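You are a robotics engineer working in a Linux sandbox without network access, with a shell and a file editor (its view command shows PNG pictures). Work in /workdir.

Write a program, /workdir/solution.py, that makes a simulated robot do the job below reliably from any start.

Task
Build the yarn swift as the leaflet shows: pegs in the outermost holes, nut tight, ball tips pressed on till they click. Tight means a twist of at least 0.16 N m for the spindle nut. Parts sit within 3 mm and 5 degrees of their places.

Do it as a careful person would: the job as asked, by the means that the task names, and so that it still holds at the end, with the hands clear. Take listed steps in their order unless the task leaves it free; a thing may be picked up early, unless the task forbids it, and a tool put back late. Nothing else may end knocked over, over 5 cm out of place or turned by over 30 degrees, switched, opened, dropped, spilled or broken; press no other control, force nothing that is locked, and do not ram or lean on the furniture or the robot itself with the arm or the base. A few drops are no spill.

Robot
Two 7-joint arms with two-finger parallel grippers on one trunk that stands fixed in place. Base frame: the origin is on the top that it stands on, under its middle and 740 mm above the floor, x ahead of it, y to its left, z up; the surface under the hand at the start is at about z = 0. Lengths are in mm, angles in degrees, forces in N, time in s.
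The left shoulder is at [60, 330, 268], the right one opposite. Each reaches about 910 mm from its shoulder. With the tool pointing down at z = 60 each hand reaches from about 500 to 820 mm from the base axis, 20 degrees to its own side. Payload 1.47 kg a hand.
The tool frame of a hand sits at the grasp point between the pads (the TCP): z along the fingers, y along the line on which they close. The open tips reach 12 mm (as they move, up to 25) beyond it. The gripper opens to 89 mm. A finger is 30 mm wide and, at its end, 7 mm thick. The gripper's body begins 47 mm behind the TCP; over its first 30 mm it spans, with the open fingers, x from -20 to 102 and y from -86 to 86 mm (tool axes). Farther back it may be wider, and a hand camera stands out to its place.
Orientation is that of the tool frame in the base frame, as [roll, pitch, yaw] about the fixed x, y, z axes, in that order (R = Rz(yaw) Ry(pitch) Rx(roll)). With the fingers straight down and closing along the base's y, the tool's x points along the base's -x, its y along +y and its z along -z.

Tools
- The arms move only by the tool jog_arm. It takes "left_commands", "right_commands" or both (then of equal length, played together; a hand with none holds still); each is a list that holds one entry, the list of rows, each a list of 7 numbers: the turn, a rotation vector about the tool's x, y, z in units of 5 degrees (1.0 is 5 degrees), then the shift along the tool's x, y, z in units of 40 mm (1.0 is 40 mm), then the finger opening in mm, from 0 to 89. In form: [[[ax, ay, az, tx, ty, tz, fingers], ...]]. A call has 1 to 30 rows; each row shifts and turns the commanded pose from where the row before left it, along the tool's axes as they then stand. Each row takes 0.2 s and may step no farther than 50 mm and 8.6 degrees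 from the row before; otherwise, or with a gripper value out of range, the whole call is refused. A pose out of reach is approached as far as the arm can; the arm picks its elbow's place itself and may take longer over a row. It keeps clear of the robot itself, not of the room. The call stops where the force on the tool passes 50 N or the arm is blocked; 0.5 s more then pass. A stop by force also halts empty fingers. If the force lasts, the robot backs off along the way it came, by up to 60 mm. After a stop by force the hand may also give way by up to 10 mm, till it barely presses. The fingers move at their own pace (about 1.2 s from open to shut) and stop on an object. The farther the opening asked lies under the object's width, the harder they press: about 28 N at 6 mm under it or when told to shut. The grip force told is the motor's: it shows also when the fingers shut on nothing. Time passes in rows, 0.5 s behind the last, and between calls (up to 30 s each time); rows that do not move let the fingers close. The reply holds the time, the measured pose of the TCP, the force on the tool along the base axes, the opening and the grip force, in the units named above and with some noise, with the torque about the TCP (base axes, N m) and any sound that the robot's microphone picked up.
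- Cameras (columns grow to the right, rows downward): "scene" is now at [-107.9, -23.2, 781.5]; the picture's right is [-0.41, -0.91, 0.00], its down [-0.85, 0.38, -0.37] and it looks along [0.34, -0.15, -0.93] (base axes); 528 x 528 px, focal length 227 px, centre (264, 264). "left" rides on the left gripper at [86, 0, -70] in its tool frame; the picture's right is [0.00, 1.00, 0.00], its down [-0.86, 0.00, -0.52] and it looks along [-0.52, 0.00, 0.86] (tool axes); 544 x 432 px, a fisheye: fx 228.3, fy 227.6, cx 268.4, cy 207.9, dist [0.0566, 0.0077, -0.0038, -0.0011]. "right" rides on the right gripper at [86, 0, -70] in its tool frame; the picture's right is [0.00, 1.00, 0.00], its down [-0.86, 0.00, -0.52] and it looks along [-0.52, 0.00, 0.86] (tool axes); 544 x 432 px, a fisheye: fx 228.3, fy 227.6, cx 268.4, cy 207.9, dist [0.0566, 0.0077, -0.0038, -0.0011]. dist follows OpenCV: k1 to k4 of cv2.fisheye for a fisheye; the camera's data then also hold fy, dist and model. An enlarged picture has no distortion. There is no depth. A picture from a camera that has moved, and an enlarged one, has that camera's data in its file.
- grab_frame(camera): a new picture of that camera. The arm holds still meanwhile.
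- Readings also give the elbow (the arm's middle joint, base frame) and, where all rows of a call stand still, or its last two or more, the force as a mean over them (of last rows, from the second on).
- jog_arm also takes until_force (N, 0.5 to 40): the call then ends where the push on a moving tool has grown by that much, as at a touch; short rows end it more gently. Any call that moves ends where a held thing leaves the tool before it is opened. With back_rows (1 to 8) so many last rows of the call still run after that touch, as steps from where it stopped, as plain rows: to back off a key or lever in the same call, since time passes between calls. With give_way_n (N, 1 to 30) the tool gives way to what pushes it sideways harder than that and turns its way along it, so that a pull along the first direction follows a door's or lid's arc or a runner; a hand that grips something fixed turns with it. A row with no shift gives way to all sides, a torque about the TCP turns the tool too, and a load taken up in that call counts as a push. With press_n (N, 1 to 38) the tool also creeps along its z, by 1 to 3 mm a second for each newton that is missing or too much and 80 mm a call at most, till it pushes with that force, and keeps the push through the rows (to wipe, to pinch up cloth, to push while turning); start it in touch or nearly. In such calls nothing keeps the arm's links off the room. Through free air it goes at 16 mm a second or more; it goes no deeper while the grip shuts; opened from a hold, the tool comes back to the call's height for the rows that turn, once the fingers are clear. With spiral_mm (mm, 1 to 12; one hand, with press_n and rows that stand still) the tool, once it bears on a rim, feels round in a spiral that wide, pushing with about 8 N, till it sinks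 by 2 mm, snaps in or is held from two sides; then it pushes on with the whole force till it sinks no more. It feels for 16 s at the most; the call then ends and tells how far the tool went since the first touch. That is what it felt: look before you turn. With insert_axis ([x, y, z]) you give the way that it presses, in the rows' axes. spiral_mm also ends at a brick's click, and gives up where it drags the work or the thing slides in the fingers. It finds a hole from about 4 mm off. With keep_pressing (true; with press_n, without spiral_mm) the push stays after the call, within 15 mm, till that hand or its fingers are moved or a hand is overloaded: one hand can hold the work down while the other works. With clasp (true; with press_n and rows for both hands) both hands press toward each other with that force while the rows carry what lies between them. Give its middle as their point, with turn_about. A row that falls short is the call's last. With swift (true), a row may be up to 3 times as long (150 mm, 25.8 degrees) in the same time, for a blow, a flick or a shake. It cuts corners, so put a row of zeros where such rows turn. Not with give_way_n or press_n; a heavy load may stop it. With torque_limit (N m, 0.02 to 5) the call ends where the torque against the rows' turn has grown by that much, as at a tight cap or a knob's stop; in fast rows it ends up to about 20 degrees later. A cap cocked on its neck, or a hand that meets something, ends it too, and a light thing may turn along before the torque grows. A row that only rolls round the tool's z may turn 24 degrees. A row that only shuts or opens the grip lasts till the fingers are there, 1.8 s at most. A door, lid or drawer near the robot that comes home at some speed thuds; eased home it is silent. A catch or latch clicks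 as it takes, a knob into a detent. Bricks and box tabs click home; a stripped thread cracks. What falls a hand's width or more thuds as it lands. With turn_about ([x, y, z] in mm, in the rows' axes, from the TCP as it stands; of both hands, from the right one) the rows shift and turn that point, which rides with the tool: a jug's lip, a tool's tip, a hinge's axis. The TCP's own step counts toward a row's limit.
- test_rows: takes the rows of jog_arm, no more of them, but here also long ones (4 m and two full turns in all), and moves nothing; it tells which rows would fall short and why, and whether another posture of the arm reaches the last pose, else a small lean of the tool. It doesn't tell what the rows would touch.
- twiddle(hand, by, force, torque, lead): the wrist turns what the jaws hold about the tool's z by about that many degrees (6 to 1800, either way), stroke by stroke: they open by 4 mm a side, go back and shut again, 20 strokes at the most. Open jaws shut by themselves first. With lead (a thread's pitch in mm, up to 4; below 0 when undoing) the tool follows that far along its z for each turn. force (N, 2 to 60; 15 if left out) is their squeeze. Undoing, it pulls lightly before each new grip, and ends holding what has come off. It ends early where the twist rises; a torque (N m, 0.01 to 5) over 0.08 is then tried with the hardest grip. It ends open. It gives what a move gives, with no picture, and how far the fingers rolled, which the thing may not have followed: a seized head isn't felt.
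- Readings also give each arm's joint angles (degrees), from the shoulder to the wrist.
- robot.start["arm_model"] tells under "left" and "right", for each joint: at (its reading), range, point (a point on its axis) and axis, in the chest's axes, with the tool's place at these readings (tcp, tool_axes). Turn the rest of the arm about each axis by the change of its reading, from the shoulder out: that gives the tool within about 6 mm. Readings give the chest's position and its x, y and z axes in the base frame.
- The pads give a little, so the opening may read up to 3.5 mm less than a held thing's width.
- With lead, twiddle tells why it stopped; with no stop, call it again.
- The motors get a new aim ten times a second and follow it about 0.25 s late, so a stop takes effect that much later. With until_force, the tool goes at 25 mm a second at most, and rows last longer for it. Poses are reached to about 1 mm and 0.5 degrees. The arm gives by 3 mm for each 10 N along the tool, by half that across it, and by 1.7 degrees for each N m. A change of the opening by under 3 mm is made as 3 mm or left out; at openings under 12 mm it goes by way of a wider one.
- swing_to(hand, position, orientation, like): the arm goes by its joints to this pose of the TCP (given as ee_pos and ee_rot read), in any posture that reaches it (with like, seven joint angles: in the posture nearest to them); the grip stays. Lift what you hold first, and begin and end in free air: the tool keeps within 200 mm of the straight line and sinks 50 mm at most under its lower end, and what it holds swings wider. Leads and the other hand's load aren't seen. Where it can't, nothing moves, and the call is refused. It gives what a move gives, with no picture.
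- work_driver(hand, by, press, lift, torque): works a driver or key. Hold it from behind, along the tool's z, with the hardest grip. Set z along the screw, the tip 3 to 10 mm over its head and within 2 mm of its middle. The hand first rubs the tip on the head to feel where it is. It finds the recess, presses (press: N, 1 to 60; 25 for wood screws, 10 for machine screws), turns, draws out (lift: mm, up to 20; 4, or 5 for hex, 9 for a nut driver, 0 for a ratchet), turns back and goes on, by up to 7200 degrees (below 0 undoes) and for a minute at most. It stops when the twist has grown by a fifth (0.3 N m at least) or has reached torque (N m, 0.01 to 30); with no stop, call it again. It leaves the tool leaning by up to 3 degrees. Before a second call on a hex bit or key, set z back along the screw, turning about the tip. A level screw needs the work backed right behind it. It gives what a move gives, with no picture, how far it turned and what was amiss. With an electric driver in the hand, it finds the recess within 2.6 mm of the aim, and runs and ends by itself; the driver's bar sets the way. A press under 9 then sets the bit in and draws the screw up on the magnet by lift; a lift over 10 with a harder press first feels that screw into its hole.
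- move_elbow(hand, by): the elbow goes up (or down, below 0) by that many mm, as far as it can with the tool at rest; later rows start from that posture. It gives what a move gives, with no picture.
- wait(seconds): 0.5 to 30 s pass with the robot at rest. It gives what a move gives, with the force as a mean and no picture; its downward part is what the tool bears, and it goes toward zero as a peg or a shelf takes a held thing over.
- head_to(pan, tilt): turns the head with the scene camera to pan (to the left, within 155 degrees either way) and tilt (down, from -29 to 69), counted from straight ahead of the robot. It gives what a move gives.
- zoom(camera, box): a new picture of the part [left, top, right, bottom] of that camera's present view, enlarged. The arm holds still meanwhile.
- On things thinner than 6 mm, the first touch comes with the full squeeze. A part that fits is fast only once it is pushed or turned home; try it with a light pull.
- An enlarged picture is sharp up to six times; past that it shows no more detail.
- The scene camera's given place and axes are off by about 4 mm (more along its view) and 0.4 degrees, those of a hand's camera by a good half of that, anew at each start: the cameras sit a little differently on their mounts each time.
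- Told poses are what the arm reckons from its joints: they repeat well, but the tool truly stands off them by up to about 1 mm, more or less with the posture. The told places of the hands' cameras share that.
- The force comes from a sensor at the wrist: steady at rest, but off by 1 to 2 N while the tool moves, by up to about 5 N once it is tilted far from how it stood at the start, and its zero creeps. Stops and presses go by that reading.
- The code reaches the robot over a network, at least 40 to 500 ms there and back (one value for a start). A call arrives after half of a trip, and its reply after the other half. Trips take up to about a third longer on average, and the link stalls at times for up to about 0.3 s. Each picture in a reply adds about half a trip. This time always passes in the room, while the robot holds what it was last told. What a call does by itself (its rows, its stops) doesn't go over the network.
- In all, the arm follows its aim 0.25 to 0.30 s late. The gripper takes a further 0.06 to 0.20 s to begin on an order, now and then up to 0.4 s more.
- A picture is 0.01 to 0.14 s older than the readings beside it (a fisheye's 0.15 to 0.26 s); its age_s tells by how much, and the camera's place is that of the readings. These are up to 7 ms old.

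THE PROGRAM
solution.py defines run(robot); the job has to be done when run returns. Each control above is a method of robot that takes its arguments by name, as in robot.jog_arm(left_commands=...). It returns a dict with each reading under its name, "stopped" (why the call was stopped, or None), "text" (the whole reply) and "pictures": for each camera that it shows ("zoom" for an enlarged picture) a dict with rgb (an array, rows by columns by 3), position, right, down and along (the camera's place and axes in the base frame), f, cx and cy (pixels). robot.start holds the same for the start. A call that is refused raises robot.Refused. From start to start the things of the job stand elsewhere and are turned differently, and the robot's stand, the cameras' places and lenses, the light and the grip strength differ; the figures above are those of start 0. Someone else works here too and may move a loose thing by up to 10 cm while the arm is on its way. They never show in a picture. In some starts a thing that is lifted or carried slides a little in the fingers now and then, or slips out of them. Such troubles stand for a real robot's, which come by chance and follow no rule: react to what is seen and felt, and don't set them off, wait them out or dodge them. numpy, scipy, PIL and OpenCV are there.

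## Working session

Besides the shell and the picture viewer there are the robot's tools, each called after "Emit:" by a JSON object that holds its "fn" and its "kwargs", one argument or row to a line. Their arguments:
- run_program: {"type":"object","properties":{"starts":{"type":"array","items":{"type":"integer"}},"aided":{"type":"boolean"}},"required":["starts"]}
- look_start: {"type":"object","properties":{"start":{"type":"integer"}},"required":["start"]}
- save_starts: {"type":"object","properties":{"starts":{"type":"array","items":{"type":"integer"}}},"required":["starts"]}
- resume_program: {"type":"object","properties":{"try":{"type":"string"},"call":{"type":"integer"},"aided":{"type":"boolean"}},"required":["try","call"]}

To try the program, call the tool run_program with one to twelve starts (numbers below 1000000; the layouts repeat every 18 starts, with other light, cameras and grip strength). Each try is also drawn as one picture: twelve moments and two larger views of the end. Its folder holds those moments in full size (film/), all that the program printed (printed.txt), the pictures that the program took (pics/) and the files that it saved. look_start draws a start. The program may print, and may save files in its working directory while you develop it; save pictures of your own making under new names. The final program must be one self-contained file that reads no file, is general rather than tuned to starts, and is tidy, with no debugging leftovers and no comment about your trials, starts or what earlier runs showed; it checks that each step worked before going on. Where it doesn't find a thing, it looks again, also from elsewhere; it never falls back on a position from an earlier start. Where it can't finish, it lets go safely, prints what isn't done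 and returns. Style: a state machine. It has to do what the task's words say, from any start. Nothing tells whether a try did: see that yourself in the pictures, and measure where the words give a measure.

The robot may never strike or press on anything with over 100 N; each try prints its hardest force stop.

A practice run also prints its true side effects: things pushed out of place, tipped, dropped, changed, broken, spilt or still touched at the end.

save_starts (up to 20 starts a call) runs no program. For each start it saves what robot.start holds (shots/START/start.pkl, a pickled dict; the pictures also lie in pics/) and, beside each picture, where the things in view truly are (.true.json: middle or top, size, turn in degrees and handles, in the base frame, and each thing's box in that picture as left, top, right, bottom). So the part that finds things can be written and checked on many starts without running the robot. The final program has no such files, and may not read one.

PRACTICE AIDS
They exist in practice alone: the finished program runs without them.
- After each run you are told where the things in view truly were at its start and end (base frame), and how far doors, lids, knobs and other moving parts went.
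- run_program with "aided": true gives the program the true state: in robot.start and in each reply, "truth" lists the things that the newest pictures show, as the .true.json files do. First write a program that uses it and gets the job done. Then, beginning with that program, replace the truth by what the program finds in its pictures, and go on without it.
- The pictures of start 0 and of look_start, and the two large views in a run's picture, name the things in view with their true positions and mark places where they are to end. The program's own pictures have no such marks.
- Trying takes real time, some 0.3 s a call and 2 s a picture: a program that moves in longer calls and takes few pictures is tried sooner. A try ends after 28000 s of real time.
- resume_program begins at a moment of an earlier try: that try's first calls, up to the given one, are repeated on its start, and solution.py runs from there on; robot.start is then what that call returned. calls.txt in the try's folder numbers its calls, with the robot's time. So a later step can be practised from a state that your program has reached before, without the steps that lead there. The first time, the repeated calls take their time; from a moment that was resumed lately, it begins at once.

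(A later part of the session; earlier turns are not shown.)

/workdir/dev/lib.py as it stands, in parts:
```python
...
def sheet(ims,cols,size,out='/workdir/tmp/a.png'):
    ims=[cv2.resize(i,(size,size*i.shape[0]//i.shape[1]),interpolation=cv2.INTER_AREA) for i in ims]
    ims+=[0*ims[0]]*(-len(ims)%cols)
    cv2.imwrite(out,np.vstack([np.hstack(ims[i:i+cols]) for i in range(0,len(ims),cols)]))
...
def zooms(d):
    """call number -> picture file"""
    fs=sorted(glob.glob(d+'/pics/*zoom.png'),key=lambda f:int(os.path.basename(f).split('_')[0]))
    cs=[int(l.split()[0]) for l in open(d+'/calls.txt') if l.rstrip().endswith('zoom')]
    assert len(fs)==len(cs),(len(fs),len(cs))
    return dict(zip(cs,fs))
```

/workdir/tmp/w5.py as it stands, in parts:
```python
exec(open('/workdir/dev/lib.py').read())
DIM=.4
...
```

Emit:
{"fn": "run_program", "kwargs": {
  "starts": [0,3,4,6,2,5,8,9,10,11]
}}

```text
start 0: the program ran to its end; ended at 621 s after 330 calls; force stops 0; side effects: none; picture: runs/062_start0/film.png
truly, at the start (base frame, mm): 
truly, at the end (base frame, mm): swift base middle [294.0, -225.0, 58.0], turned -29.0 degrees; cross foot middle [294.0, -225.0, 11.0], turned 61.0 degrees; spacer column middle [294.0, -225.0, 42.0], turned -65.0 degrees; bearing ring middle [231.0, -664.0, 4.0], turned -95.0 degrees; swift arm middle [294.0, -226.0, 79.0], turned -29.0 degrees; swift arm middle [294.0, -226.0, 79.0], turned 61.0 degrees; yarn peg middle [58.0, -463.0, 64.0], turned -100.0 degrees; yarn peg middle [112.0, -473.0, 64.0], turned -100.0 degrees; yarn peg middle [166.0, -483.0, 64.0], turned -100.0 degrees; yarn peg middle [220.0, -492.0, 64.0], turned -100.0 degrees; spindle nut middle [148.0, -729.0, 8.0], turned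 11.0 degrees; ball tip middle [51.0, -611.0, 12.0], turned 34.0 degrees; ball tip middle [128.0, -624.0, 12.0], turned 16.0 degrees; ball tip middle [158.0, -557.0, 12.0], turned 13.0 degrees; ball tip middle [282.0, -567.0, 12.0], turned -9.0 degrees
released
released
the upper arm is not where it was seen
experiment done
The yarn swift is built.

start 3: the program ran to its end; ended at 432 s after 196 calls; force stops 1, the hardest at 50 N; side effects: none; picture: runs/062_start3/film.png
truly, at the start (base frame, mm): 
truly, at the end (base frame, mm): 
released
the fingers did not close on the foot
the fingers did not close on the foot
the fingers did not close on the foot
the fingers did not close on the foot
Not done: foot, spacer, washer, lower arm, upper arm, washer, nut, peg, peg, peg, peg, ball, ball, ball, ball

start 4: the program ran to its end; ended at 981 s after 442 calls; force stops 0; side effects: none; picture: runs/062_start4/film.png
truly, at the start (base frame, mm): 
truly, at the end (base frame, mm): swift base middle [272.0, -310.0, 58.0], turned -131.0 degrees; cross foot middle [272.0, -309.0, 11.0], turned 139.0 degrees; spacer column middle [272.0, -310.0, 42.0], turned 1.0 degrees; bearing ring middle [42.0, -720.0, 4.0], turned -92.0 degrees; swift arm middle [271.0, -309.0, 79.0], turned 49.0 degrees; swift arm middle [271.0, -309.0, 79.0], turned 139.0 degrees; yarn peg middle [30.0, -522.0, 64.0], turned -124.0 degrees; yarn peg middle [75.0, -553.0, 64.0], turned -124.0 degrees; yarn peg middle [121.0, -584.0, 64.0], turned -124.0 degrees; yarn peg middle [166.0, -615.0, 64.0], turned -124.0 degrees; spindle nut middle [84.0, -787.0, 8.0], turned 35.0 degrees; ball tip middle [-17.0, -695.0, 12.0], turned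 -8.0 degrees; ball tip middle [245.0, -641.0, 12.0], turned -1.0 degrees; ball tip middle [169.0, -691.0, 12.0], turned 3.0 degrees; ball tip middle [409.0, -670.0, 12.0], turned 17.0 degrees
released
the foot is not where it was seen
the fingertips did not meet the foot
released
experiment done
The yarn swift is built.

start 6: the program ran to its end; ended at 363 s after 186 calls; force stops 0; side effects: none; picture: runs/062_start6/film.png
truly, at the start (base frame, mm): 
truly, at the end (base frame, mm): 
released
the foot did not go down to its place
the spindle is not where it was
the spindle is not where it was
the spindle is not where it was
Not done: foot, spacer, washer, lower arm, upper arm, washer, nut, peg, peg, peg, peg, ball, ball, ball, ball

start 2: the program ran to its end; ended at 952 s after 421 calls; force stops 0; side effects: none; picture: runs/062_start2/film.png
truly, at the start (base frame, mm): 
truly, at the end (base frame, mm): swift base middle [306.0, -272.0, 58.0], turned -127.0 degrees; cross foot middle [275.0, -15.0, 11.0], turned 3.0 degrees; spacer column middle [335.0, -761.0, 20.0], turned -80.0 degrees; bearing ring middle [263.0, -763.0, 4.0], turned -63.0 degrees; bearing ring middle [225.0, -636.0, 4.0], turned -111.0 degrees; swift arm middle [321.0, -62.0, 9.0], turned 4.0 degrees; swift arm middle [299.0, 32.0, 9.0], turned 1.0 degrees; yarn peg middle [101.0, -518.0, 64.0], turned -81.0 degrees; yarn peg middle [156.0, -509.0, 64.0], turned -81.0 degrees; yarn peg middle [210.0, -501.0, 64.0], turned -81.0 degrees; yarn peg middle [264.0, -493.0, 64.0], turned -81.0 degrees; spindle nut middle [79.0, -805.0, 8.0], turned 7.0 degrees; ball tip middle [4.0, -589.0, 12.0], turned -1.0 degrees;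 ball tip middle [277.0, -582.0, 12.0], turned 7.0 degrees; ball tip middle [206.0, -735.0, 12.0], turned 8.0 degrees; ball tip middle [351.0, -650.0, 12.0], turned 25.0 degrees
released
the foot is not where it was seen
the foot is not where it was seen
Not done: foot, spacer, washer, lower arm, upper arm, washer, nut, peg, peg, peg, peg, ball, ball, ball, ball

start 5: the program ran to its end; ended at 647 s after 326 calls; force stops 0; side effects: none; picture: runs/062_start5/film.png
truly, at the start (base frame, mm): 
truly, at the end (base frame, mm): swift base middle [279.0, 385.0, 58.0], turned -29.0 degrees; cross foot middle [279.0, 386.0, 11.0], turned -119.0 degrees; spacer column middle [279.0, 386.0, 42.0], turned 0.0 degrees; bearing ring middle [126.0, -182.0, 4.0], turned -89.0 degrees; bearing ring middle [279.0, 385.0, 66.0], turned 17.0 degrees; swift arm middle [279.0, 385.0, 79.0], turned -30.0 degrees; swift arm middle [279.0, 385.0, 79.0], turned -120.0 degrees; yarn peg middle [115.0, 90.0, 64.0], turned -88.0 degrees; yarn peg middle [170.0, 91.0, 64.0], turned -88.0 degrees; yarn peg middle [225.0, 93.0, 64.0], turned -88.0 degrees; yarn peg middle [280.0, 94.0, 64.0], turned -88.0 degrees; spindle nut middle [61.0, -143.0, 8.0], turned 8.0 degrees; ball tip middle [95.0, 28.0, 12.0], turned 17.0 degrees; ball tip middle [185.0, -43.0, 12.0], turned -36.0 degrees; ball tip middle [147.0, 11.0, 12.0], turned 36.0 degrees; ball tip middle [399.0, 24.0, 12.0], turned 8.0 degrees
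released
the left arm was stopped: stopped (left hand): the held thing left the tool; the commanded pose is now the measured one
released
experiment done
The yarn swift is built.

start 8: the program ran to its end; ended at 406 s after 184 calls; force stops 0; side effects: none; picture: runs/062_start8/film.png
truly, at the start (base frame, mm): 
truly, at the end (base frame, mm): 
released
the foot is not where it was seen
the foot is not where it was seen
the left hand was stopped: stopped in row 12 (left hand): the force on the tool changed by as much as was asked; the commanded pose now lies on the row's line, as far along as the tool got
the foot is not where it was seen
Not done: foot, spacer, washer, lower arm, upper arm, washer, nut, peg, peg, peg, peg, ball, ball, ball, ball

start 9: the program ran to its end; ended at 497 s after 294 calls; force stops 0; side effects: none; picture: runs/062_start9/film.png
truly, at the start (base frame, mm): 
truly, at the end (base frame, mm): swift base middle [305.0, 337.0, 58.0], turned -135.0 degrees; cross foot middle [305.0, 337.0, 11.0], turned -45.0 degrees; spacer column middle [306.0, 337.0, 42.0], turned -65.0 degrees; bearing ring middle [113.0, -141.0, 4.0], turned -93.0 degrees; bearing ring middle [306.0, 337.0, 66.0], turned 25.0 degrees; swift arm middle [305.0, 337.0, 79.0], turned 45.0 degrees; swift arm middle [305.0, 337.0, 79.0], turned -45.0 degrees; yarn peg middle [168.0, 97.0, 64.0], turned -100.0 degrees; yarn peg middle [222.0, 87.0, 64.0], turned -100.0 degrees; yarn peg middle [276.0, 78.0, 64.0], turned -100.0 degrees; yarn peg middle [330.0, 68.0, 64.0], turned -100.0 degrees; spindle nut middle [196.0, -42.0, 8.0], turned -10.0 degrees; ball tip middle [112.0, -87.0, 12.0], turned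 -6.0 degrees; ball tip middle [88.0, -35.0, 12.0], turned -6.0 degrees; ball tip middle [149.0, -41.0, 12.0], turned -6.0 degrees; ball tip middle [312.0, -123.0, 12.0], turned 36.0 degrees
released
released
experiment done
The yarn swift is built.

start 10: the program ran to its end; ended at 489 s after 299 calls; force stops 0; side effects: none; picture: runs/062_start10/film.png
truly, at the start (base frame, mm): 
truly, at the end (base frame, mm): swift base middle [322.0, 206.0, 58.0], turned -144.0 degrees; cross foot middle [321.0, 206.0, 11.0], turned -53.0 degrees; spacer column middle [322.0, 205.0, 42.0], turned -69.0 degrees; bearing ring middle [51.0, -220.0, 4.0], turned -94.0 degrees; bearing ring middle [322.0, 206.0, 66.0], turned -86.0 degrees; swift arm middle [322.0, 206.0, 79.0], turned 37.0 degrees; swift arm middle [322.0, 207.0, 79.0], turned -53.0 degrees; yarn peg middle [204.0, -34.0, 64.0], turned -87.0 degrees; yarn peg middle [258.0, -32.0, 64.0], turned -87.0 degrees; yarn peg middle [313.0, -29.0, 64.0], turned -87.0 degrees; yarn peg middle [368.0, -27.0, 64.0], turned -87.0 degrees; spindle nut middle [41.0, -123.0, 8.0], turned -21.0 degrees; ball tip middle [128.0, -93.0, 12.0], turned 22.0 degrees; ball tip middle [169.0, -201.0, 12.0], turned 0.0 degrees; ball tip middle [209.0, -136.0, 12.0], turned -9.0 degrees; ball tip middle [273.0, -107.0, 12.0], turned 13.0 degrees
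released
released
experiment done
The yarn swift is built.

start 11: the program ran to its end; ended at 484 s after 273 calls; force stops 0; side effects: none; picture: runs/062_start11/film.png
truly, at the start (base frame, mm): 
truly, at the end (base frame, mm): swift base middle [276.0, 384.0, 58.0], turned -33.0 degrees; cross foot middle [275.0, 384.0, 11.0], turned 56.0 degrees; spacer column middle [276.0, 384.0, 42.0], turned 18.0 degrees; bearing ring middle [74.0, -185.0, 4.0], turned -69.0 degrees; bearing ring middle [276.0, 384.0, 66.0], turned -76.0 degrees; swift arm middle [276.0, 383.0, 79.0], turned -34.0 degrees; swift arm middle [206.0, 654.0, 9.0], turned 3.0 degrees; yarn peg middle [144.0, 110.0, 64.0], turned -118.0 degrees; yarn peg middle [192.0, 84.0, 64.0], turned -118.0 degrees; yarn peg middle [241.0, 58.0, 64.0], turned -118.0 degrees; yarn peg middle [289.0, 32.0, 64.0], turned -118.0 degrees; spindle nut middle [16.0, -166.0, 8.0], turned 13.0 degrees; ball tip middle [19.0, -83.0, 12.0], turned 18.0 degrees; ball tip middle [106.0, -46.0, 12.0], turned -5.0 degrees; ball tip middle [223.0, -42.0, 12.0], turned 16.0 degrees; ball tip middle [210.0, -110.0, 12.0], turned -14.0 degrees
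released
released
experiment done
The yarn swift is built.
```

```bash
cd /workdir; awk '/STATE thread_on/{f=1} f' runs/062_start6/log.txt | awk '/best_fit/{n++; if(n>3) next} !/best_fit/{n=0} {print}' | head -75 | cut -c1-200
```

```text
STATE thread_on call 116 built 1 foot
  117 208s jog_a r 2  [ 333.5 -340.7  138.7] [179.8   2.5 -35.4] F [-0.1  0.  -1.5] T [ -8 -11   0] w 39.9 25.8
  118 209s jog_a r 2  [ 333.  -340.8  130.8] [179.8   2.5 -35.4] F [-0.3  0.  -1.7] T [ -8 -12   1] w 39.9 26.0
  119 210s jog_a r 1  [ 333.6 -341.3  138.6] [179.8   2.4 -35.4] F [-0.2 -0.2 -1.8] T [ -5 -11   0] w 39.9 26.0
  120 212s jog_a r 2  [ 333.  -342.   130.3] [179.8   2.5 -35.4] F [-0.4  0.2 -1.6] T [-10 -14   1] w 39.9 26.2
  121 212s jog_a r 1  [ 333.  -341.2  139.3] [179.8   2.4 -35.4] F [ 0.1  0.  -1.9] T [-8 -6  0] w 39.9 25.6
  122 213s jog_a r 2  [ 333.1 -341.2  130.2] [179.8   2.5 -35.4] F [-0.2 -0.1 -1.6] T [ -7 -11   0] w 39.9 25.5
  123 215s jog_a r 12 {'until_force': 4} [ 333.5 -341.4  126.3] [179.8   2.5 -35.4] F [ 0.   0.2 -1.1] T [-7 -6  0] w 39.9 26.1 stopped in row 7 (righ
  124 219s jog_a r 17  [ 333.1 -341.1  124.4] [179.8   3.  -35.5] F [0.5 0.2 3.1] T [15 22 -4] w 39.9 26.0
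  125 221s jog_a r 7 {'until_force': 4} [ 332.5 -340.2  118.1] [179.8   3.2 -35.4] F [-1.6  0.7  5.3] T [23 31  2] w 39.9 26.2
STATE slide_home call 125 built 1 foot
  126 226s jog_a r 30 {'until_force': 6} [ 332.2 -340.4   74. ] [179.8   2.5 -35.4] F [-0.3  0.2 -1.8] T [ -7 -10   1] w 39.9 25.3 stopped in row 20 (rig
  127 230s jog_a r 17  [ 332.3 -340.5   72.9] [179.8   2.5 -35.5] F [-0.3 -1.   3.4] T [-8 -4 -4] w 39.9 25.5
  128 231s jog_a r 19 {'until_force': 6} [ 333.2 -341.2   71.9] [179.8   2.7 -35.4] F [ 0.3 -0.4 -0.9] T [ 0 -1  1] w 39.9 25.6 stopped in row 3 (righ
  129 235s jog_a r 17  [ 332.8 -341.4   70.4] [179.9   2.3 -35.5] F [-1.3 -0.5  3.8] T [ -7 -13  -2] w 39.9 26.2
  130 236s jog_a r 18 {'until_force': 6} [ 333.9 -340.5   69.4] [179.9   2.5 -35.4] F [ 0.4 -0.2 -0.6] T [-2  4  1] w 39.9 25.6 stopped in row 4 (righ
  131 240s jog_a r 17  [ 332.6 -340.7   67.4] [179.9   2.4 -35.4] F [ 0.  -0.5  0.1] T [-3 -4 -1] w 39.9 25.7
  132 242s jog_a r 16 {'until_force': 6} [ 333.6 -340.5   65.6] [-180.     2.   -35.4] F [-0.3  0.  -1. ] T [-4 -5  1] w 39.9 25.8 stopped in row 3 (righ
  133 246s jog_a r 17  [ 332.9 -340.5   63.1] [-180.     2.3  -35.5] F [-0.1 -0.3 -0.2] T [-6 -7  0] w 39.9 26.3
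  134 249s jog_a r 15 {'until_force': 6} [ 333.3 -340.2   38.8] [-179.9    2.2  -35.5] F [ 0.1 -0.6  0.8] T [8 4 2] w 39.9 25.5 stopped in row 13 (rig
  135 253s jog_a r 17  [ 332.9 -340.8   38.3] [-180.     2.5  -35.5] F [-0.3 -2.9  4.9] T [-15  -9  -2] w 39.9 26.4
  136 254s jog_a r 5 {'until_force': 6} [ 332.6 -340.8   38.3] [180.    2.6 -35.5] F [-0.7 -0.2  1.2] T [ -8 -10  -6] w 39.9 26.5 stopped in row 2 (righ
  137 258s jog_a r 17  [ 332.7 -340.9   37.9] [180.    2.4 -35.5] F [-0.8 -2.7  4.7] T [-22 -20  -4] w 39.9 26.3
  138 259s jog_a r 5 {'until_force': 6} [ 332.6 -340.8   38. ] [180.    2.6 -35.5] F [-0.5  0.3  0.7] T [-9 -7 -5] w 39.9 25.6 stopped in row 2 (righ
TROUBLE the foot did not go down to its place
PRINT the foot did not go down to its place
STATE recover call 138 built 1 foot
  139 260s jog_a r 2  [ 332.4 -340.6   47.8] [-180.     2.5  -35.4] F [ 0.   0.2 -1.7] T [-9 -9  0] w 39.9 25.7
  140 265s jog_a r 21  [ 331.9 -339.7  172. ] [-180.     2.5  -35.4] F [-0.2  0.2 -1.7] T [-11 -12   0] w 39.9 25.9
STATE bring call 140 built 1 foot
  141 267s swing r   [ 361.9 -175.4  200. ] [179.8   1.1  -9.2] F [-0.1  0.2 -1.4] T [ -7 -11   1] w 39.9 26.2
  142 268s swing r   [365.9 139.2 171.5] [180.    0.2  17.4] F [-0.3  0.1 -1.4] T [ -1 -15   1] w 39.9 26.0
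STATE set_down call 142 built 1 foot
  143 271s jog_a r 5  [371.1 143.2  47.3] [-179.8    2.4   17.5] F [-0.2  0.1 -1.3] T [  1 -13   1] w 39.9 25.7
  144 272s jog_a r 5 {'until_force': 5} [370.9 143.2  28.9] [-179.8    2.3   17.5] F [-0.5 -0.2 -0.2] T [  8 -20   2] w 39.9 26.2
  145 274s jog_a r 11 {'until_force': 3.0} [371.3 143.1  25.9] [-179.8    2.2   17.5] F [-0.5  0.3  0.7] T [  6 -28   2] w 39.9 26.2 stopped in row 7 (righ
  146 276s jog_a r 2  [371.4 143.   25.5] [179.9   2.4  17.5] F [-0.1  0.   0.1] T [-1 -1  1] w 52.5 0.0
  147 278s jog_a r 10  [371.2 142.5 172.6] [179.9   2.4  17.5] F [-0.4  0.2  0. ] T [-5 -5  0] w 52.5 0.1
STATE measure_swift call 147 built 1 foot
  148 280s jog_a r 2  [371.2 142.5 172.5] [179.9   2.4  17.5] F [-0.3  0.1  0.1] T [-3 -5  0] w 70.3 0.1
  149 282s swing r   [ 271.6 -300.1  199.8] [-179.9    0.    54.6] F [-0.3  0.3  0. ] T [-7 -3  0] w 70.3 0.1
  fit 80 best_fit sup 0.03 n 42 at [ 269.8 -294.5    0. ] d [-3.2 -5.   0. ] [0. 0. 0.]
  fit 81 best_fit sup 0.05 n 42 at [ 272.4 -290.5    0. ] d [-7.9 -5.2  0. ] [0. 0. 0.]
  fit 82 best_fit sup 0.06 n 42 at [ 272.  -290.5    0. ] d [-7.8 -5.5  0. ] [0. 0. 0.]
TROUBLE the spindle is not where it was
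PRINT the spindle is not where it was
STATE recover call 151 built 1 foot
  152 294s jog_a r 1  [ 272.  -299.8  200.1] [-179.9    0.1   54.6] F [0.  0.1 0.1] T [-4  0  0] w 70.3 0.0
  153 295s jog_a r 1  [ 272.  -299.8  200.1] [-179.9    0.1   54.6] F [-0.4  0.1  0.1] T [-4 -5  1] w 70.3 0.1
STATE search call 153 built 1 
  154 297s swing r   [ 310.1 -299.6  430.6] [-179.8    0.1    0.2] F [-0.2 -0.1  0. ] T [ 1 -3  1] w 70.3 0.0
STATE survey call 155 built 1 
  156 300s swing r   [ 392.8 -531.4  463.4] [-179.6    0.2    0.2] F [-0.1  0.1  0.2] T [-4  0  1] w 70.3 0.0
  157 302s swing r   [ 251.3 -819.5  430. ] [179.9  -0.1   0. ] F [-0.3  0.1 -0.4] T [-2 -3  1] w 70.3 0.1
  159 305s swing r   [ 249.1 -490.5  429.8] [-179.9   -0.1    0. ] F [-0.1  0.2  0.2] T [-3 -1  1] w 70.3 0.1
  161 307s swing r   [ 314.6 -323.4  429.5] [180.    0.    0.1] F [-0.3  0.1  0. ] T [-3 -5  0] w 70.3 0.0
  162 308s swing r   [ 249.5 -150.3  430.5] [-179.9   -0.1    0.1] F [-0.1  0.  -0.1] T [-2 -2  0] w 70.3 0.1
  164 311s swing r   [ 317.1 -366.5  500.5] [-179.8    0.   -29.6] F [-0.4  0.   0.2] T [-2 -6  1] w 70.3 0.0
  165 313s swing r   [ 185.  -546.1  560.1] [180.    0.  -59.9] F [-0.3  0.1  0.1] T [-2 -5  0] w 70.3 0.1
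  166 315s swing l   [304.6 376.7 500.6] [-180.     0.1   30.1] F [0.  0.  0.1] T [ 0  1 -2] w 88.8 0.0
  167 317s swing l   [249.9 179.6 429.9] [-179.9    0.1    0.2] F [0.6 0.4 0. ] T [-6  7 -1] w 88.8 0.0
STATE inspect call 168 built 1 
STATE measure_swift call 168 built 1 
  169 322s jog_a r 2  [ 185.1 -546.   560. ] [179.9   0.  -59.8] F [-0.2 -0.2 -0.1] T [ 3 -3  0] w 70.3 0.0
  170 324s swing l   [305.  377.9 501.3] [179.8   0.2  30. ] F [0.1 0.  0. ] T [ 1  1 -1] w 88.8 0.1
  171 326s swing l   [184.6 546.9 560.5] [179.9   0.1  60.2] F [0.1 0.  0. ] T [ 0  2 -1] w 88.8 0.1
  172 329s swing r   [ 272.2 -300.8  200.5] [-179.9    0.1   54.4] F [-0.2 -0.2  0.2] T [ 1 -3  1] w 70.3 0.0
  fit 204 best_fit sup 0.04 n 42 at [ 269.1 -295.     0. ] d [-2.4 -5.2  0. ] [0. 0. 0.]
  fit 205 best_fit sup 0.07 n 42 at [ 272.4 -290.1    0. ] d [-8.3 -5.4  0. ] [0. 0. 0.]
  fit 206 best_fit sup 0.07 n 42 at [ 272.5 -289.8    0. ] d [-8.6 -5.4  0. ] [0. 0. 0.]
TROUBLE the spindle is not where it was
PRINT the spindle is not where it was
STATE recover call 174 built 1 
  175 341s jog_a r 1  [ 272.2 -300.8  200.5] [180.    0.2  54.4] F [-0.1 -0.2  0. ] T [ 1 -1  1] w 70.3 0.0
  176 342s jog_a r 1  [ 272.2 -300.8  200.4] [180.    0.2  54.4] F [ 0.  -0.2 -0.1] T [1 1 1] w 70.3 0.1
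```

```bash
cd /workdir && awk '/EXP/{f=1} f' runs/062_start3/log.txt | awk '/fit_propped/{last=$0; n++; next} {if(n){print last, "(" n ")"; n=0}; print}' | grep -v "PRINT\|locate\|turn_of\|STATE recover\|STATE measure_swift\|best_fit\| swing " | head -62 | cut -c1-200
```

```text
EXP laid foot on lower arm True [198.9 647.9  18. ] -176.06063728290798
  54 124s jog_a l 2  [130.7 643.4  45.3] [ 179.9   -0.1 -176.2] F [ 0.1  0.1 -0.1] T [-1  1  0] w 79.2 0.1
  55 125s jog_a l 2  [131.5 643.4  55.1] [ 179.9   -0.1 -176.2] F [ 0.3  0.2 -0.3] T [-3  4  0] w 79.2 0.2
  56 129s jog_a l 14  [131.6 643.4 135.3] [ 179.9    0.  -176.3] F [-0.1  0.4  0.3] T [-6 -1  0] w 79.2 0.0
STATE search call 56 built 1 
STATE inspect call 58 built 1 
  fit 63 fit_propped sup 0.69 n 317 at [200.7 648.4  11.2] d [-0. -0.  0.] [-0.  0.  0.] (46)
  65 164s jog_a l 2  [197.  650.  179.6] [180.    0.1 176.7] F [0.  0.4 0. ] T [-5  0  0] w 70.4 0.1
STATE choose call 68 built 1 
STATE approach call 69 built 1 foot
  71 179s jog_a l 2  [195.4 707.4  96.7] [141.9  -0.2   4.5] F [ 0.   0.4 -0.1] T [-6  1  0] w 54.5 0.0
  fit 68 fitted sup 0.30 n 288 at [201.8 650.1  12.5] d [1.2 0.5 2. ] [0.  0.  0.1]
  shows 0.00
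  fit 69 fitted sup 0.92 n 137 at [200.3 649.9  12.4] d [-0.3  0.5  1.9] [-0.   0.   0.1]
  shows 1.00
STATE pick call 72 built 1 foot
  73 181s jog_a l 1  [195.5 709.7  96.7] [141.9  -0.2   4.5] F [-0.2  0.2  0.3] T [ 0 -1  2] w 54.5 0.0
  74 184s jog_a l 13 {'until_force': 8} [198.6 672.3  50. ] [141.9  -0.1   4.5] F [0.  0.3 0.2] T [-2  1  1] w 54.5 0.1
  75 186s jog_a l 1  [198.3 672.3  52.4] [141.9  -0.1   4.5] F [0.  0.2 0. ] T [-3  1  1] w 54.5 0.0
  76 187s jog_a l 2  [198.4 672.4  44.2] [141.9  -0.1   4.5] F [-0.1  0.4  0.1] T [-4  0  1] w 54.5 0.0
  77 189s jog_a l 3  [198.1 672.7  40.4] [141.9  -0.1   4.5] F [-0.1  0.2  0.1] T [-2  0  1] w 54.5 0.2
  78 191s jog_a l 2  [198.1 672.6  40.5] [141.9  -0.1   4.5] F [0.  0.2 0. ] T [-2 -2  1] w 40.0 27.7
  79 193s jog_a l 4  [198.3 672.5  49.8] [141.9  -0.1   4.5] F [ 0.   0.4 -1.6] T [-3  2 -1] w 40.0 28.0
  80 196s jog_a l 11  [194.7 710.6  97.7] [141.9  -0.1   4.5] F [-0.2  0.3 -1.4] T [-1  0  2] w 40.0 27.8
STATE bring call 80 built 1 foot
STATE set_down call 81 built 1 foot
  82 200s jog_a l 5  [239.2 720.5  61.1] [180.    0.   20.2] F [-0.2  0.1 -1.1] T [-1 -4 -1] w 40.0 28.2
  83 202s jog_a l 5 {'until_force': 5} [239.  719.5  42.9] [180.    0.   20.2] F [-0.2  0.2 -1.6] T [-4 -2 -1] w 40.0 27.9
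  84 205s jog_a l 10 {'until_force': 3.0} [239.6 720.1  36.5] [179.9   0.1  20.3] F [0.2 0.3 0. ] T [-6 -8 -5] w 40.0 27.2 stopped in row 9 (left
  85 206s jog_a l 2  [239.6 720.   36.4] [179.9   0.1  20.3] F [0.2 0.4 0.2] T [-7  3 -1] w 51.7 0.0
  86 209s jog_a l 10  [239.4 719.4 182.1] [179.9   0.   20.2] F [-0.2  0.3  0.2] T [-7 -3  0] w 51.7 0.2
  87 211s jog_a l 2  [239.4 719.5 181.8] [179.9   0.   20.2] F [-0.2  0.3  0.1] T [-6 -2 -1] w 69.6 0.1
STATE choose call 90 built 1 foot
STATE approach call 90 built 1 foot
  92 220s jog_a l 2  [303.9 743.3  96. ] [-179.9    0.1   20.1] F [0.  0.3 0.3] T [-5  1 -1] w 53.6 0.0
  fit 74 fitted sup 0.38 n 311 at [248.9 723.1   0.7] d [-9.4  0.1  0.7] [ 0.   0.  -0.2]
  shows 0.00
  fit 75 fitted sup 0.94 n 169 at [240.5 720.1   0.6] d [-0.5  0.1  0.6] [ 0.   0.  -0.2]
  shows 1.00
STATE pick call 93 built 1 foot
  94 222s jog_a l 1  [303.9 743.3  96. ] [-179.9    0.1   20.1] F [0.1 0.3 0.3] T [-5  3 -1] w 53.6 0.0
  95 226s jog_a l 12 {'until_force': 8} [304.9 743.4  36.9] [-179.8    0.1   20.2] F [0.  0.4 0.2] T [-6  1 -1] w 53.6 0.1
  96 227s jog_a l 1  [304.7 743.3  38.4] [-179.9    0.1   20.2] F [0.  0.1 0.3] T [-2  0 -1] w 53.6 0.0
  97 228s jog_a l 2  [304.2 742.8  35.6] [-179.8    0.1   20.2] F [0.1 0.4 0.5] T [-8  2  0] w 53.6 0.2 stops so far: 1, the hardest at 50 N stopped in row 2 (left hand): the force on the tool passed 
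  98 230s jog_a l 1  [305.3 743.5  35.6] [-179.8    0.1   20.2] F [-0.5 -0.4  2.3] T [-1  3  3] w 53.6 0.1 stops so far: 1, the hardest at 50 N
  99 231s jog_a l 2  [304.1 746.9  34.5] [-178.8   -0.2   20.5] F [-3.3 -0.7 12.4] T [36 21  7] w 55.2 2.9 stops so far: 1, the hardest at 50 N
  100 232s jog_a l 1  [305.3 743.   35. ] [-179.3   -0.1   20.2] F [0.2 1.2 4.4] T [14  5 -1] w 54.0 0.6 stops so far: 1, the hardest at 50 N
  101 234s jog_a l 2  [304.6 745.5  34.1] [-178.4   -0.4   20.4] F [-3.7 -1.  16.5] T [55 28  8] w 55.2 3.4 stops so far: 1, the hardest at 50 N
  102 236s jog_a l 4  [305.6 744.9  22.9] [-178.9   -0.4   20.5] F [-1.1  0.8 10.5] T [30 11  3] w 57.3 2.8 stops so far: 1, the hardest at 50 N
  103 239s jog_a l 2  [308.1 739.4  23.8] [179.9   0.   19.8] F [ 0.5 -7.8 15.3] T [-21  -2   2] w 0.0 20.5 stops so far: 1, the hardest at 50 N
TROUBLE the fingers did not close on the foot
  104 242s jog_a l 2  [307.9 739.2  23.7] [179.9   0.   19.7] F [ 0.1 -0.2  0. ] T [-4  1  0] w 54.5 0.0 stops so far: 1, the hardest at 50 N
  105 243s jog_a l 2  [304.3 741.2  27. ] [179.9  -0.1  20.2] F [0.1 0.5 0.2] T [-8  2 -1] w 54.5 0.0 stops so far: 1, the hardest at 50 N
  106 247s jog_a l 12  [305.2 741.1  95.9] [179.9  -0.1  20.2] F [0.  0.2 0. ] T [-5  1 -1] w 54.5 0.1 stops so far: 1, the hardest at 50 N
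STATE search call 106 built 1 
STATE survey call 108 built 1 
STATE inspect call 120 built 1 
  121 280s jog_a l 2  [250.  779.7 429.5] [180.    0.    0.2] F [-0.2  0.   0.1] T [-1 -2  0] w 70.4 0.0 stops so far: 1, the hardest at 50 N
STATE choose call 124 built 1 
STATE approach call 124 built 1 foot
  126 291s jog_a l 2  [267.2 777.6  96.4] [-180.    -0.1   28. ] F [-0.1 -0.1  0. ] T [1 0 0] w 54.5 0.0 stops so far: 1, the hardest at 50 N
  fit 80 fitted sup 0.25 n 352 at [210.1 757.4 -14.1] d [  8.    8.7 -14.1] [0.  0.  0.4]
```

```bash
cd /workdir && cat > tmp/w6.py <<'E'
exec(open('/workdir/dev/lib.py').read())
ims=[]
for s,lo,hi in ((6,100,166),(3,90,150)):
    d=f'/workdir/runs/062_start{s}'; Z=zooms(d)
    for k in [z for z in Z if lo<=z<=hi][:12]:
        im=cv2.imread(Z[k]); cv2.putText(im,f'{s} {k}',(4,30),0,1.1,(0,255,255),2); ims.append(im)
sheet(ims,6,300)
E
python3 tmp/w6.py
```

```text
(no output)
```

View /workdir/tmp/a.png

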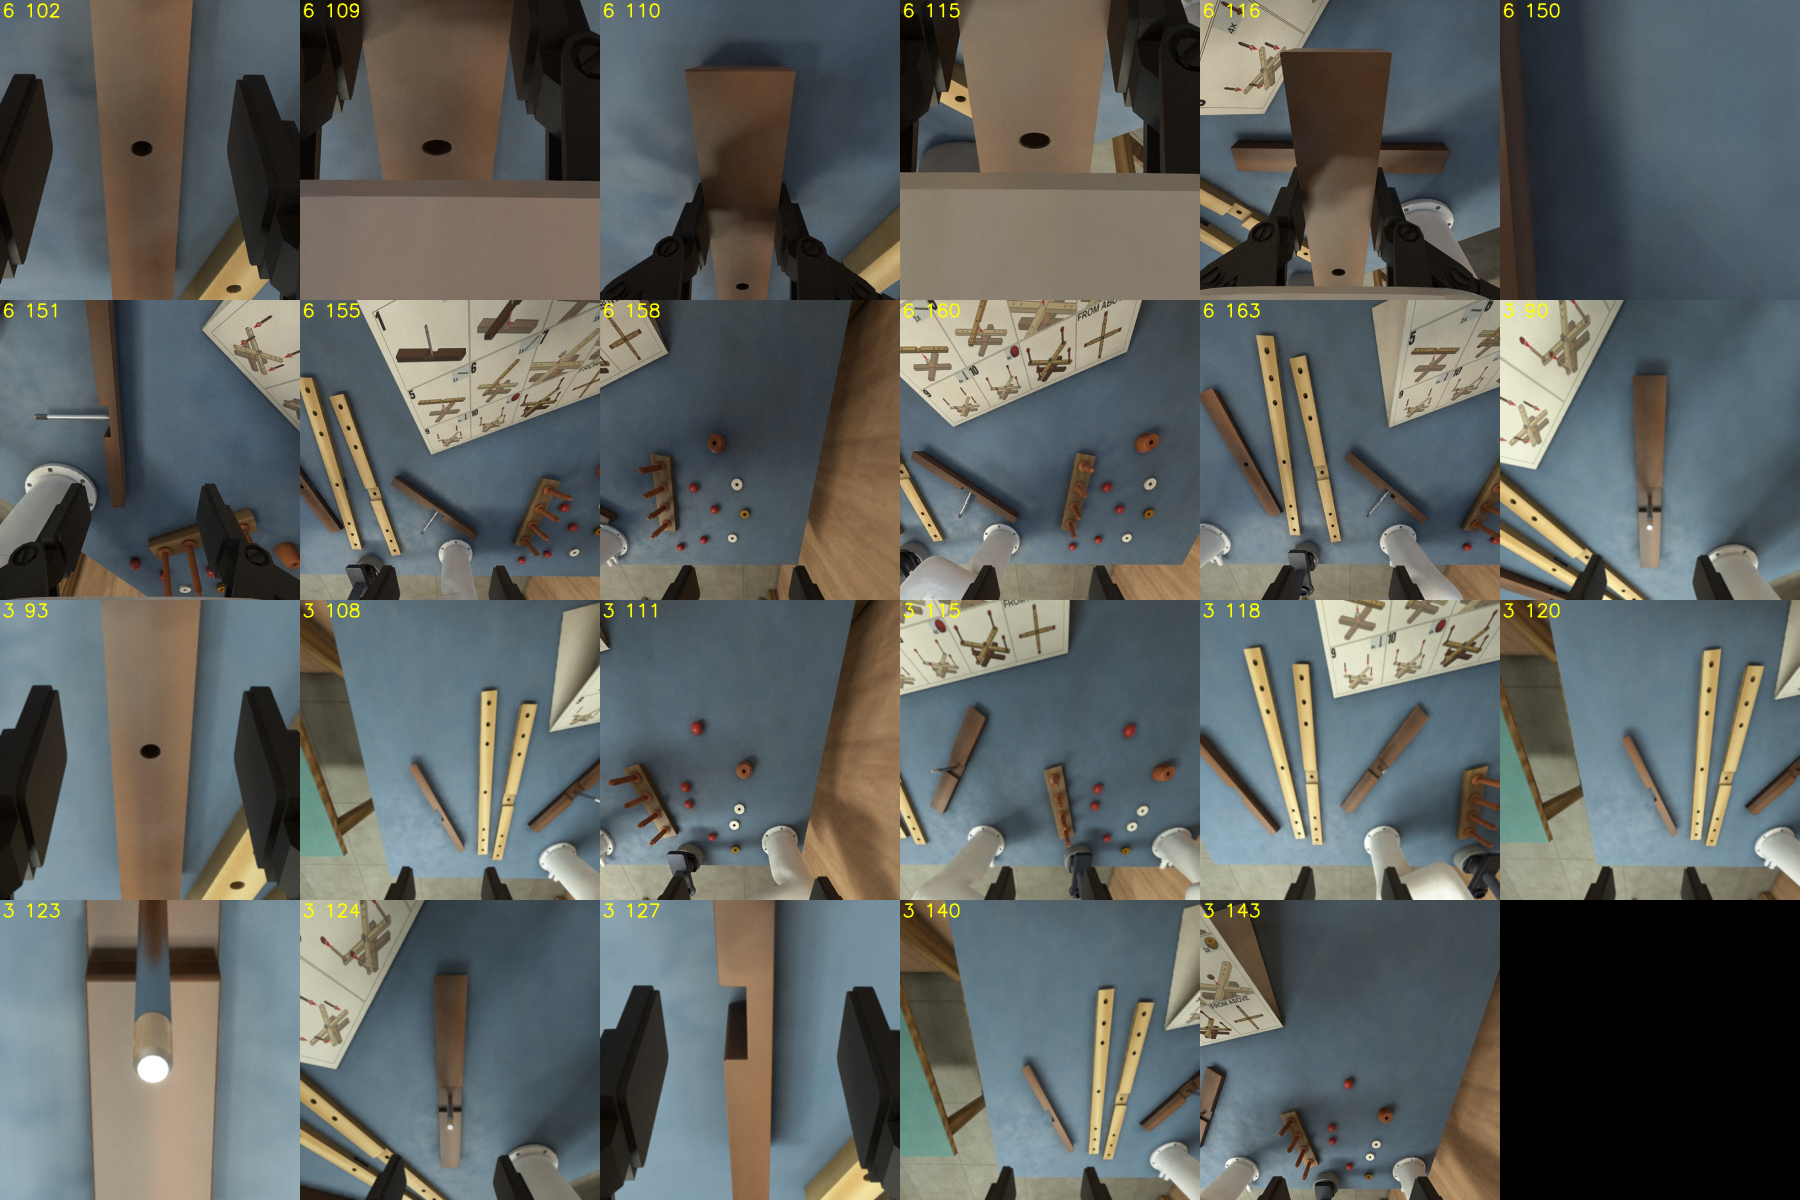

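```bash
cd /workdir && awk '/STATE set_down call 9|STATE set_down call 8/{f=1} /STATE thread_on/{f=0} f' runs/062_start6/log.txt | grep -v "jog_a" | cut -c1-200; grep mount runs/062_start6/log.txt; echo; for d in runs/06[12]_start*; do awk '/STATE bring .* built 1 foot/{f=1; s=""} f&&/measure_load/{s=s" | "$5" "substr($0,index($0," d ["))} /STATE thread_on call .* built 1/{print s; g=1;n=0;f=0} g&&/jog_a/{n++} /STATE slide_home/{if(g)print "   calls",n; g=0}' $d/log.txt; done
```

```text
STATE set_down call 90 built 1 foot
STATE measure_swift call 95 built 1 foot
  97 184s swing r   [ 271.8 -299.8  199.8] [180.    0.   54.7] F [ 0.   0.2 -0.3] T [-5  2  0] w 69.6 0.1
  fit 70 best_fit sup 0.97 n 42 at [ 272. -300.    0.] d [ 0.2 -0.1  0. ] [0. 0. 0.]
  fit 71 best_fit sup 0.97 n 42 at [ 272. -300.    0.] d [ 0.2 -0.1  0. ] [0. 0. 0.]
  fit 72 best_fit sup 0.97 n 42 at [ 272. -300.    0.] d [ 0.2 -0.1  0. ] [0. 0. 0.]
  fit 73 turn_of sup 0.49 n 439 at [ 272.2 -299.5    0. ] d [-0.5 -0.1  0. ] [ 0.   0.  -0.4]
STATE choose call 99 built 1 foot
STATE approach call 99 built 1 foot
  100 188s swing r   [365.  139.6  96.5] [179.9   0.1  16.8] F [-0.3  0.3 -0.1] T [-6 -4  0] w 69.6 0.0
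  fit 74 fitted sup 0.39 n 308 at [305.9 120.9   4.4] d [-5.9  0.9  4.4] [0.  0.  0.7]
  shows 0.00
  fit 75 fitted sup 1.00 n 169 at [301.  119.3   4.3] d [-0.7  1.   4.3] [0.  0.  0.7]
  shows 1.00
STATE pick call 102 built 1 foot
  fit 76 measure_load sup 0.43 n 83 at [296.2 116.9   0.1] d [-5.2 -0.4  0. ] [0. 0. 0.]
  fit 77 measure_load sup 1.00 n 25 at [296.3 116.1   0.1] d [-0.1 -0.8  0. ] [0. 0. 0.]
STATE bring call 112 built 1 foot
  113 204s swing r   [ 362.1 -174.4  200. ] [179.7   0.   -9.2] F [ 0.   0.2 -1.8] T [-5 -9  0] w 39.9 26.1
  114 206s swing r   [ 327.7 -339.   171.6] [-180.    -0.1  -35.4] F [-0.3  0.2 -1.8] T [-10 -13   0] w 39.9 25.5
  fit 78 measure_load sup 0.53 n 82 at [ 267.6 -297.7  145.6] d [0.5 0.  0.1] [ 0.  -2.5  0. ]
  fit 79 measure_load sup 1.00 n 25 at [ 267.6 -298.2  145.6] d [ 0.2 -0.4  0. ] [0. 0. 0.]
  fit 6 fit_mount sup 0.93 n 364 at [ 274.7 -304.5   -0.5] d [ 2.4  5.1 -0.5] [0.  0.  1.6]
  fit 7 fit_mount sup 0.92 n 354 at [ 275.1 -295.7   -0.8] d [-4.7  0.  -0.8] [0.  0.  1.4]
  fit 8 fit_mount sup 0.83 n 365 at [ 267.2 -298.7   -1.9] d [ 2.4 -4.4 -1.9] [0.  0.  1.3]
  fit 9 fit_mount sup 0.75 n 349 at [ 270.1 -297.6   -0.2] d [-0.2 -2.8 -0.2] [0.  0.  1.4]
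  fit 10 fit_mount sup 0.93 n 364 at [ 271.6 -301.2    2.3] d [1.1 0.5 2.3] [0.  0.  0.2]
  fit 11 fit_mount sup 0.93 n 354 at [ 273.  -299.6    2.4] d [-1.   0.7  2.4] [ 0.   0.  -0.1]
  fit 12 fit_mount sup 0.81 n 367 at [ 271.8 -299.4    0.8] d [-0.4 -0.4  0.8] [0.  0.  0.1]
  fit 13 fit_mount sup 0.82 n 350 at [ 271.9 -300.3    2.9] d [0.2 0.2 2.9] [0. 0. 0.]
  mount [ 3.   1.4 -2.4] [-6.1  3.  -9.1] body [ 271.9 -300.    -0. ] -125.295388010681

 | 0.61  d [ 0.1 -0.1  0.2] [-0.  -0.4 -0. ] | 0.88  d [0.  0.1 0. ] [0. 0. 0.]
   calls 3
 | 0.84  d [-0.   0.1 -0.1] [-0.   0.2  0. ] | 1.00  d [-0.4 -0.2  0. ] [0. 0. 0.]
   calls 7
 | 0.87  d [-0.   0.2 -0.2] [-0.   0.2  0. ] | 0.88  d [-0.4 -0.1  0. ] [0. 0. 0.]
   calls 7
 | 0.69  d [ 0.1  0.7 -0.1] [ 0.  -0.4  0. ] | 0.92  d [-0.6 -0.2  0. ] [0. 0. 0.]
   calls 3
 | 0.72  d [-0.1  0.1  0.1] [-0.   0.3 -0. ] | 0.80  d [-0.1 -0.2  0. ] [0. 0. 0.]
   calls 5
 | 0.73  d [-0.   0.3  0.8] [-0.  0. -0.] | 1.00  d [ 0.7 -0.1  0. ] [0. 0. 0.]
   calls 7
 | 0.61  d [-0.3 -0.4  0.2] [-0.   1.5  0. ] | 0.72  d [ 0.6 -0.2  0. ] [0. 0. 0.]
   calls 7
 | 0.68  d [-0.  -0.4 -0.4] [ 0.   0.2 -0. ] | 1.00  d [-0.8  0.   0. ] [0. 0. 0.]
   calls 7
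 | 0.71  d [-0.1 -0.7 -0.1] [-0.   0.6  0. ] | 0.68  d [-0.3  0.   0. ] [0. 0. 0.]
   calls 7
 | 0.53  d [0.5 0.  0.1] [ 0.  -2.5  0. ] | 1.00  d [ 0.2 -0.4  0. ] [0. 0. 0.]
   calls 9
 | 0.96  d [0.  0.3 0.2] [-0.  -0.1 -0. ] | 0.96  d [0.1 0.  0. ] [0. 0. 0.]
   calls 7
```

```bash
cd /workdir && for d in runs/0*_start6; do [ -f $d/log.txt ] && echo $d $(grep " mount" $d/log.txt | head -1); done; grep "check_camera" runs/06[12]_start6/log.txt; for d in runs/06[12]_start*; do echo $d $(grep " mount" $d/log.txt | head -1 | cut -c1-55) z $(grep fit_mount $d/log.txt | tail -4 | sed 's/.*at \[[^]]* \([-0-9.]\+\) *\] d.*/\1/' | tr '\n' ' '); done; grep -A12 "STATE set_down call .* built 0" runs/062_start6/log.txt | cut -c1-170
```

```text
runs/061_start6 mount [ 3.9 2.2 -0.6] [-3.8 -0.7 -2.3] body [ 271.8 -299.1 -0. ] -126.36155873242646
runs/062_start6 mount [ 3. 1.4 -2.4] [-6.1 3. -9.1] body [ 271.9 -300. -0. ] -125.295388010681
runs/061_start6/log.txt:  fit 1 check_camera sup 1.00 n 96 at [ 312.3 -605.9  428.2] d [ 2.7 -3.8  1.6] [ 0.  0. -0.]
runs/061_start6/log.txt:  fit 2 check_camera sup 1.00 n 96 at [ 309.2 -161.   430.2] d [0.  0.5 0.1] [-0.  0. -0.]
runs/061_start6/log.txt:  fit 3 check_camera sup 0.99 n 96 at [312.3 291.6 430.4] d [ 2.4 -1.9 -0.5] [-0.  0.  0.]
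runs/062_start6/log.txt:  fit 1 check_camera sup 1.00 n 96 at [ 312.5 -605.5  428.6] d [ 2.6 -4.1  1.6] [-0.  0.  0.]
runs/062_start6/log.txt:  fit 2 check_camera sup 1.00 n 96 at [ 309.3 -160.   429.8] d [-0.4  0.5  0. ] [-0.  0.  0.]
runs/062_start6/log.txt:  fit 3 check_camera sup 0.98 n 96 at [312.  291.3 430.3] d [ 1.6 -1.8 -0.6] [0. 0. 0.]
runs/061_start0 mount [0.4 1. 2.7] [ 3.2 4.4 -4.8] body [ 294.1 -22 z 0.1 -1.4 -0.6 0.5
runs/061_start1 mount [-0.3 -0.1 -4.5] [ 0.8 -1.7 3. ] body [271. 3 z -0.6 0.2 -0.4 1.2
runs/061_start2 mount [ 2.2 -1.1 -3.6] [-3. -4. 1.3] body [ 307.3 z 0.9 0.9 -0.2 1.
runs/061_start3 mount [ 0.4 -0.4 -5.7] [ 2.1 -3.2 -1.3] body [298.9 3 z 0.1 -0.8 -0. 0.6
runs/061_start4 mount [2.4 1.1 1.7] [-1.9 -2.2 1. ] body [ 271.8 -31 z 1.2 1. -0.2 1.7
runs/061_start5 mount [ 0.4 -0.4 0.6] [-0.8 -1. -1. ] body [289.6 2 z 0.6 0.8 0.2 1.5
runs/061_start6 mount [ 3.9 2.2 -0.6] [-3.8 -0.7 -2.3] body [ 271.8 z 0.8 1.2 0.1 2.
runs/061_start7 mount [-0.7 -0. -1.5] [-2.1 -3.1 0.2] body [ 280.3 z 0.6 0.4 0.1 1.4
runs/062_start0 mount [1. 0.8 2.4] [ 2.5 2.6 -1.4] body [ 294.3 -22 z -0.3 -1.3 -0.1 0.6
runs/062_start10 mount [ 2.4 -1. 0.3] [-2.7 0.1 -1.3] body [320.1 2 z 3.1 0.5 1.3 0.8
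runs/062_start11 mount [ 4.5 -2. 0.9] [-0.5 -4. 5.1] body [275. 3 z 0. 0.3 -1.4 0.8
runs/062_start2 mount [ 1.7 -0.7 -3.5] [-2. -2.2 -1.7] body [ 305.9 z 0.3 0.5 -0.3 1.1
runs/062_start3 mount [ 0.1 0. -5.3] [ 3.1 -2.9 -0.6] body [298.6 3 z -0.3 -0.8 -2. 0.5
runs/062_start4 mount [1.9 1.4 2.2] [-1.3 -0.3 -2. ] body [ 272. -31 z 0.9 0.9 -0.3 1.3
runs/062_start5 mount [ 0.7 -0. 0.8] [ 0.4 -2.6 1.4] body [279.8 3 z 0.1 0.3 -1. 0.6
runs/062_start6 mount [ 3. 1.4 -2.4] [-6.1 3. -9.1] body [ 271.9 z 2.3 2.4 0.8 2.9
runs/062_start8 mount [ 1.7 -2.7 -1.9] [-2.5 0.7 1.9] body [288.7 3 z 0.7 0.9 -0.3 1.6
runs/062_start9 mount [-0.7 -2.2 0.1] [-1.7 -2. 4.4] body [305.5 3 z 1.5 1.5 0.1 1.2
STATE set_down call 30 built 0 base
  31 58s jog_a r 2  [ 277.9 -300.5  109.6] [-179.9   28.1   -7.6] F [ 0.2 -0.1 -2.2] T [ 1 -1 -1] w 7.9 26.1
  32 59s jog_a r 5 {'until_force': 5} [ 277.8 -300.5   92.7] [-179.9   28.1   -7.6] F [ 0.1  0.1 -2.2] T [-1 -1  2] w 7.9 25.5
  33 61s jog_a r 11 {'until_force': 3.0} [ 278.  -300.7   86.4] [-179.9   28.1   -7.6] F [ 0.2  0.2 -2.3] T [-3  3  1] w 7.9 25.9 stopped in row 8 (righ
  34 62s jog_a r 2  [ 278.1 -300.7   86.4] [-179.9   28.1   -7.6] F [ 0.2  0.4 -0.4] T [-6  5  3] w 20.5 0.1
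  35 64s jog_a r 6  [ 278.  -300.3  165.4] [-179.9   28.    -7.6] F [ 0.2 -0.1 -0.6] T [ 1  5 -1] w 20.5 0.1
STATE calibrate call 35 built 0 base
  36 66s jog_a r 2  [ 278.  -300.3  165.2] [-179.9   28.1   -7.6] F [-0.1  0.  -0.4] T [-1  1  0] w 69.6 0.0
  37 69s swing r   [ 272.3 -299.4  170.1] [-179.9    0.1 -101.7] F [ 0.   0.  -0.2] T [-2 -1  1] w 69.6 0.1
  39 72s swing r   [ 272.3 -299.3  169.7] [179.9   0.    8.4] F [-0.1  0.  -0.3] T [ 0 -1  0] w 69.6 0.1
  41 75s swing r   [ 272.3 -300.   169.6] [179.9   0.  118.1] F [ 0.  -0.2 -0.4] T [ 3  0 -1] w 69.6 0.1
  43 76s swing r   [ 257.2 -368.5  160.1] [179.9  -0.1  78. ] F [ 0.1 -0.1 -0.6] T [1 1 1] w 69.6 0.1
  fit 6 fit_mount sup 0.93 n 364 at [ 274.7 -304.5   -0.5] d [ 2.4  5.1 -0.5] [0.  0.  1.6]
```

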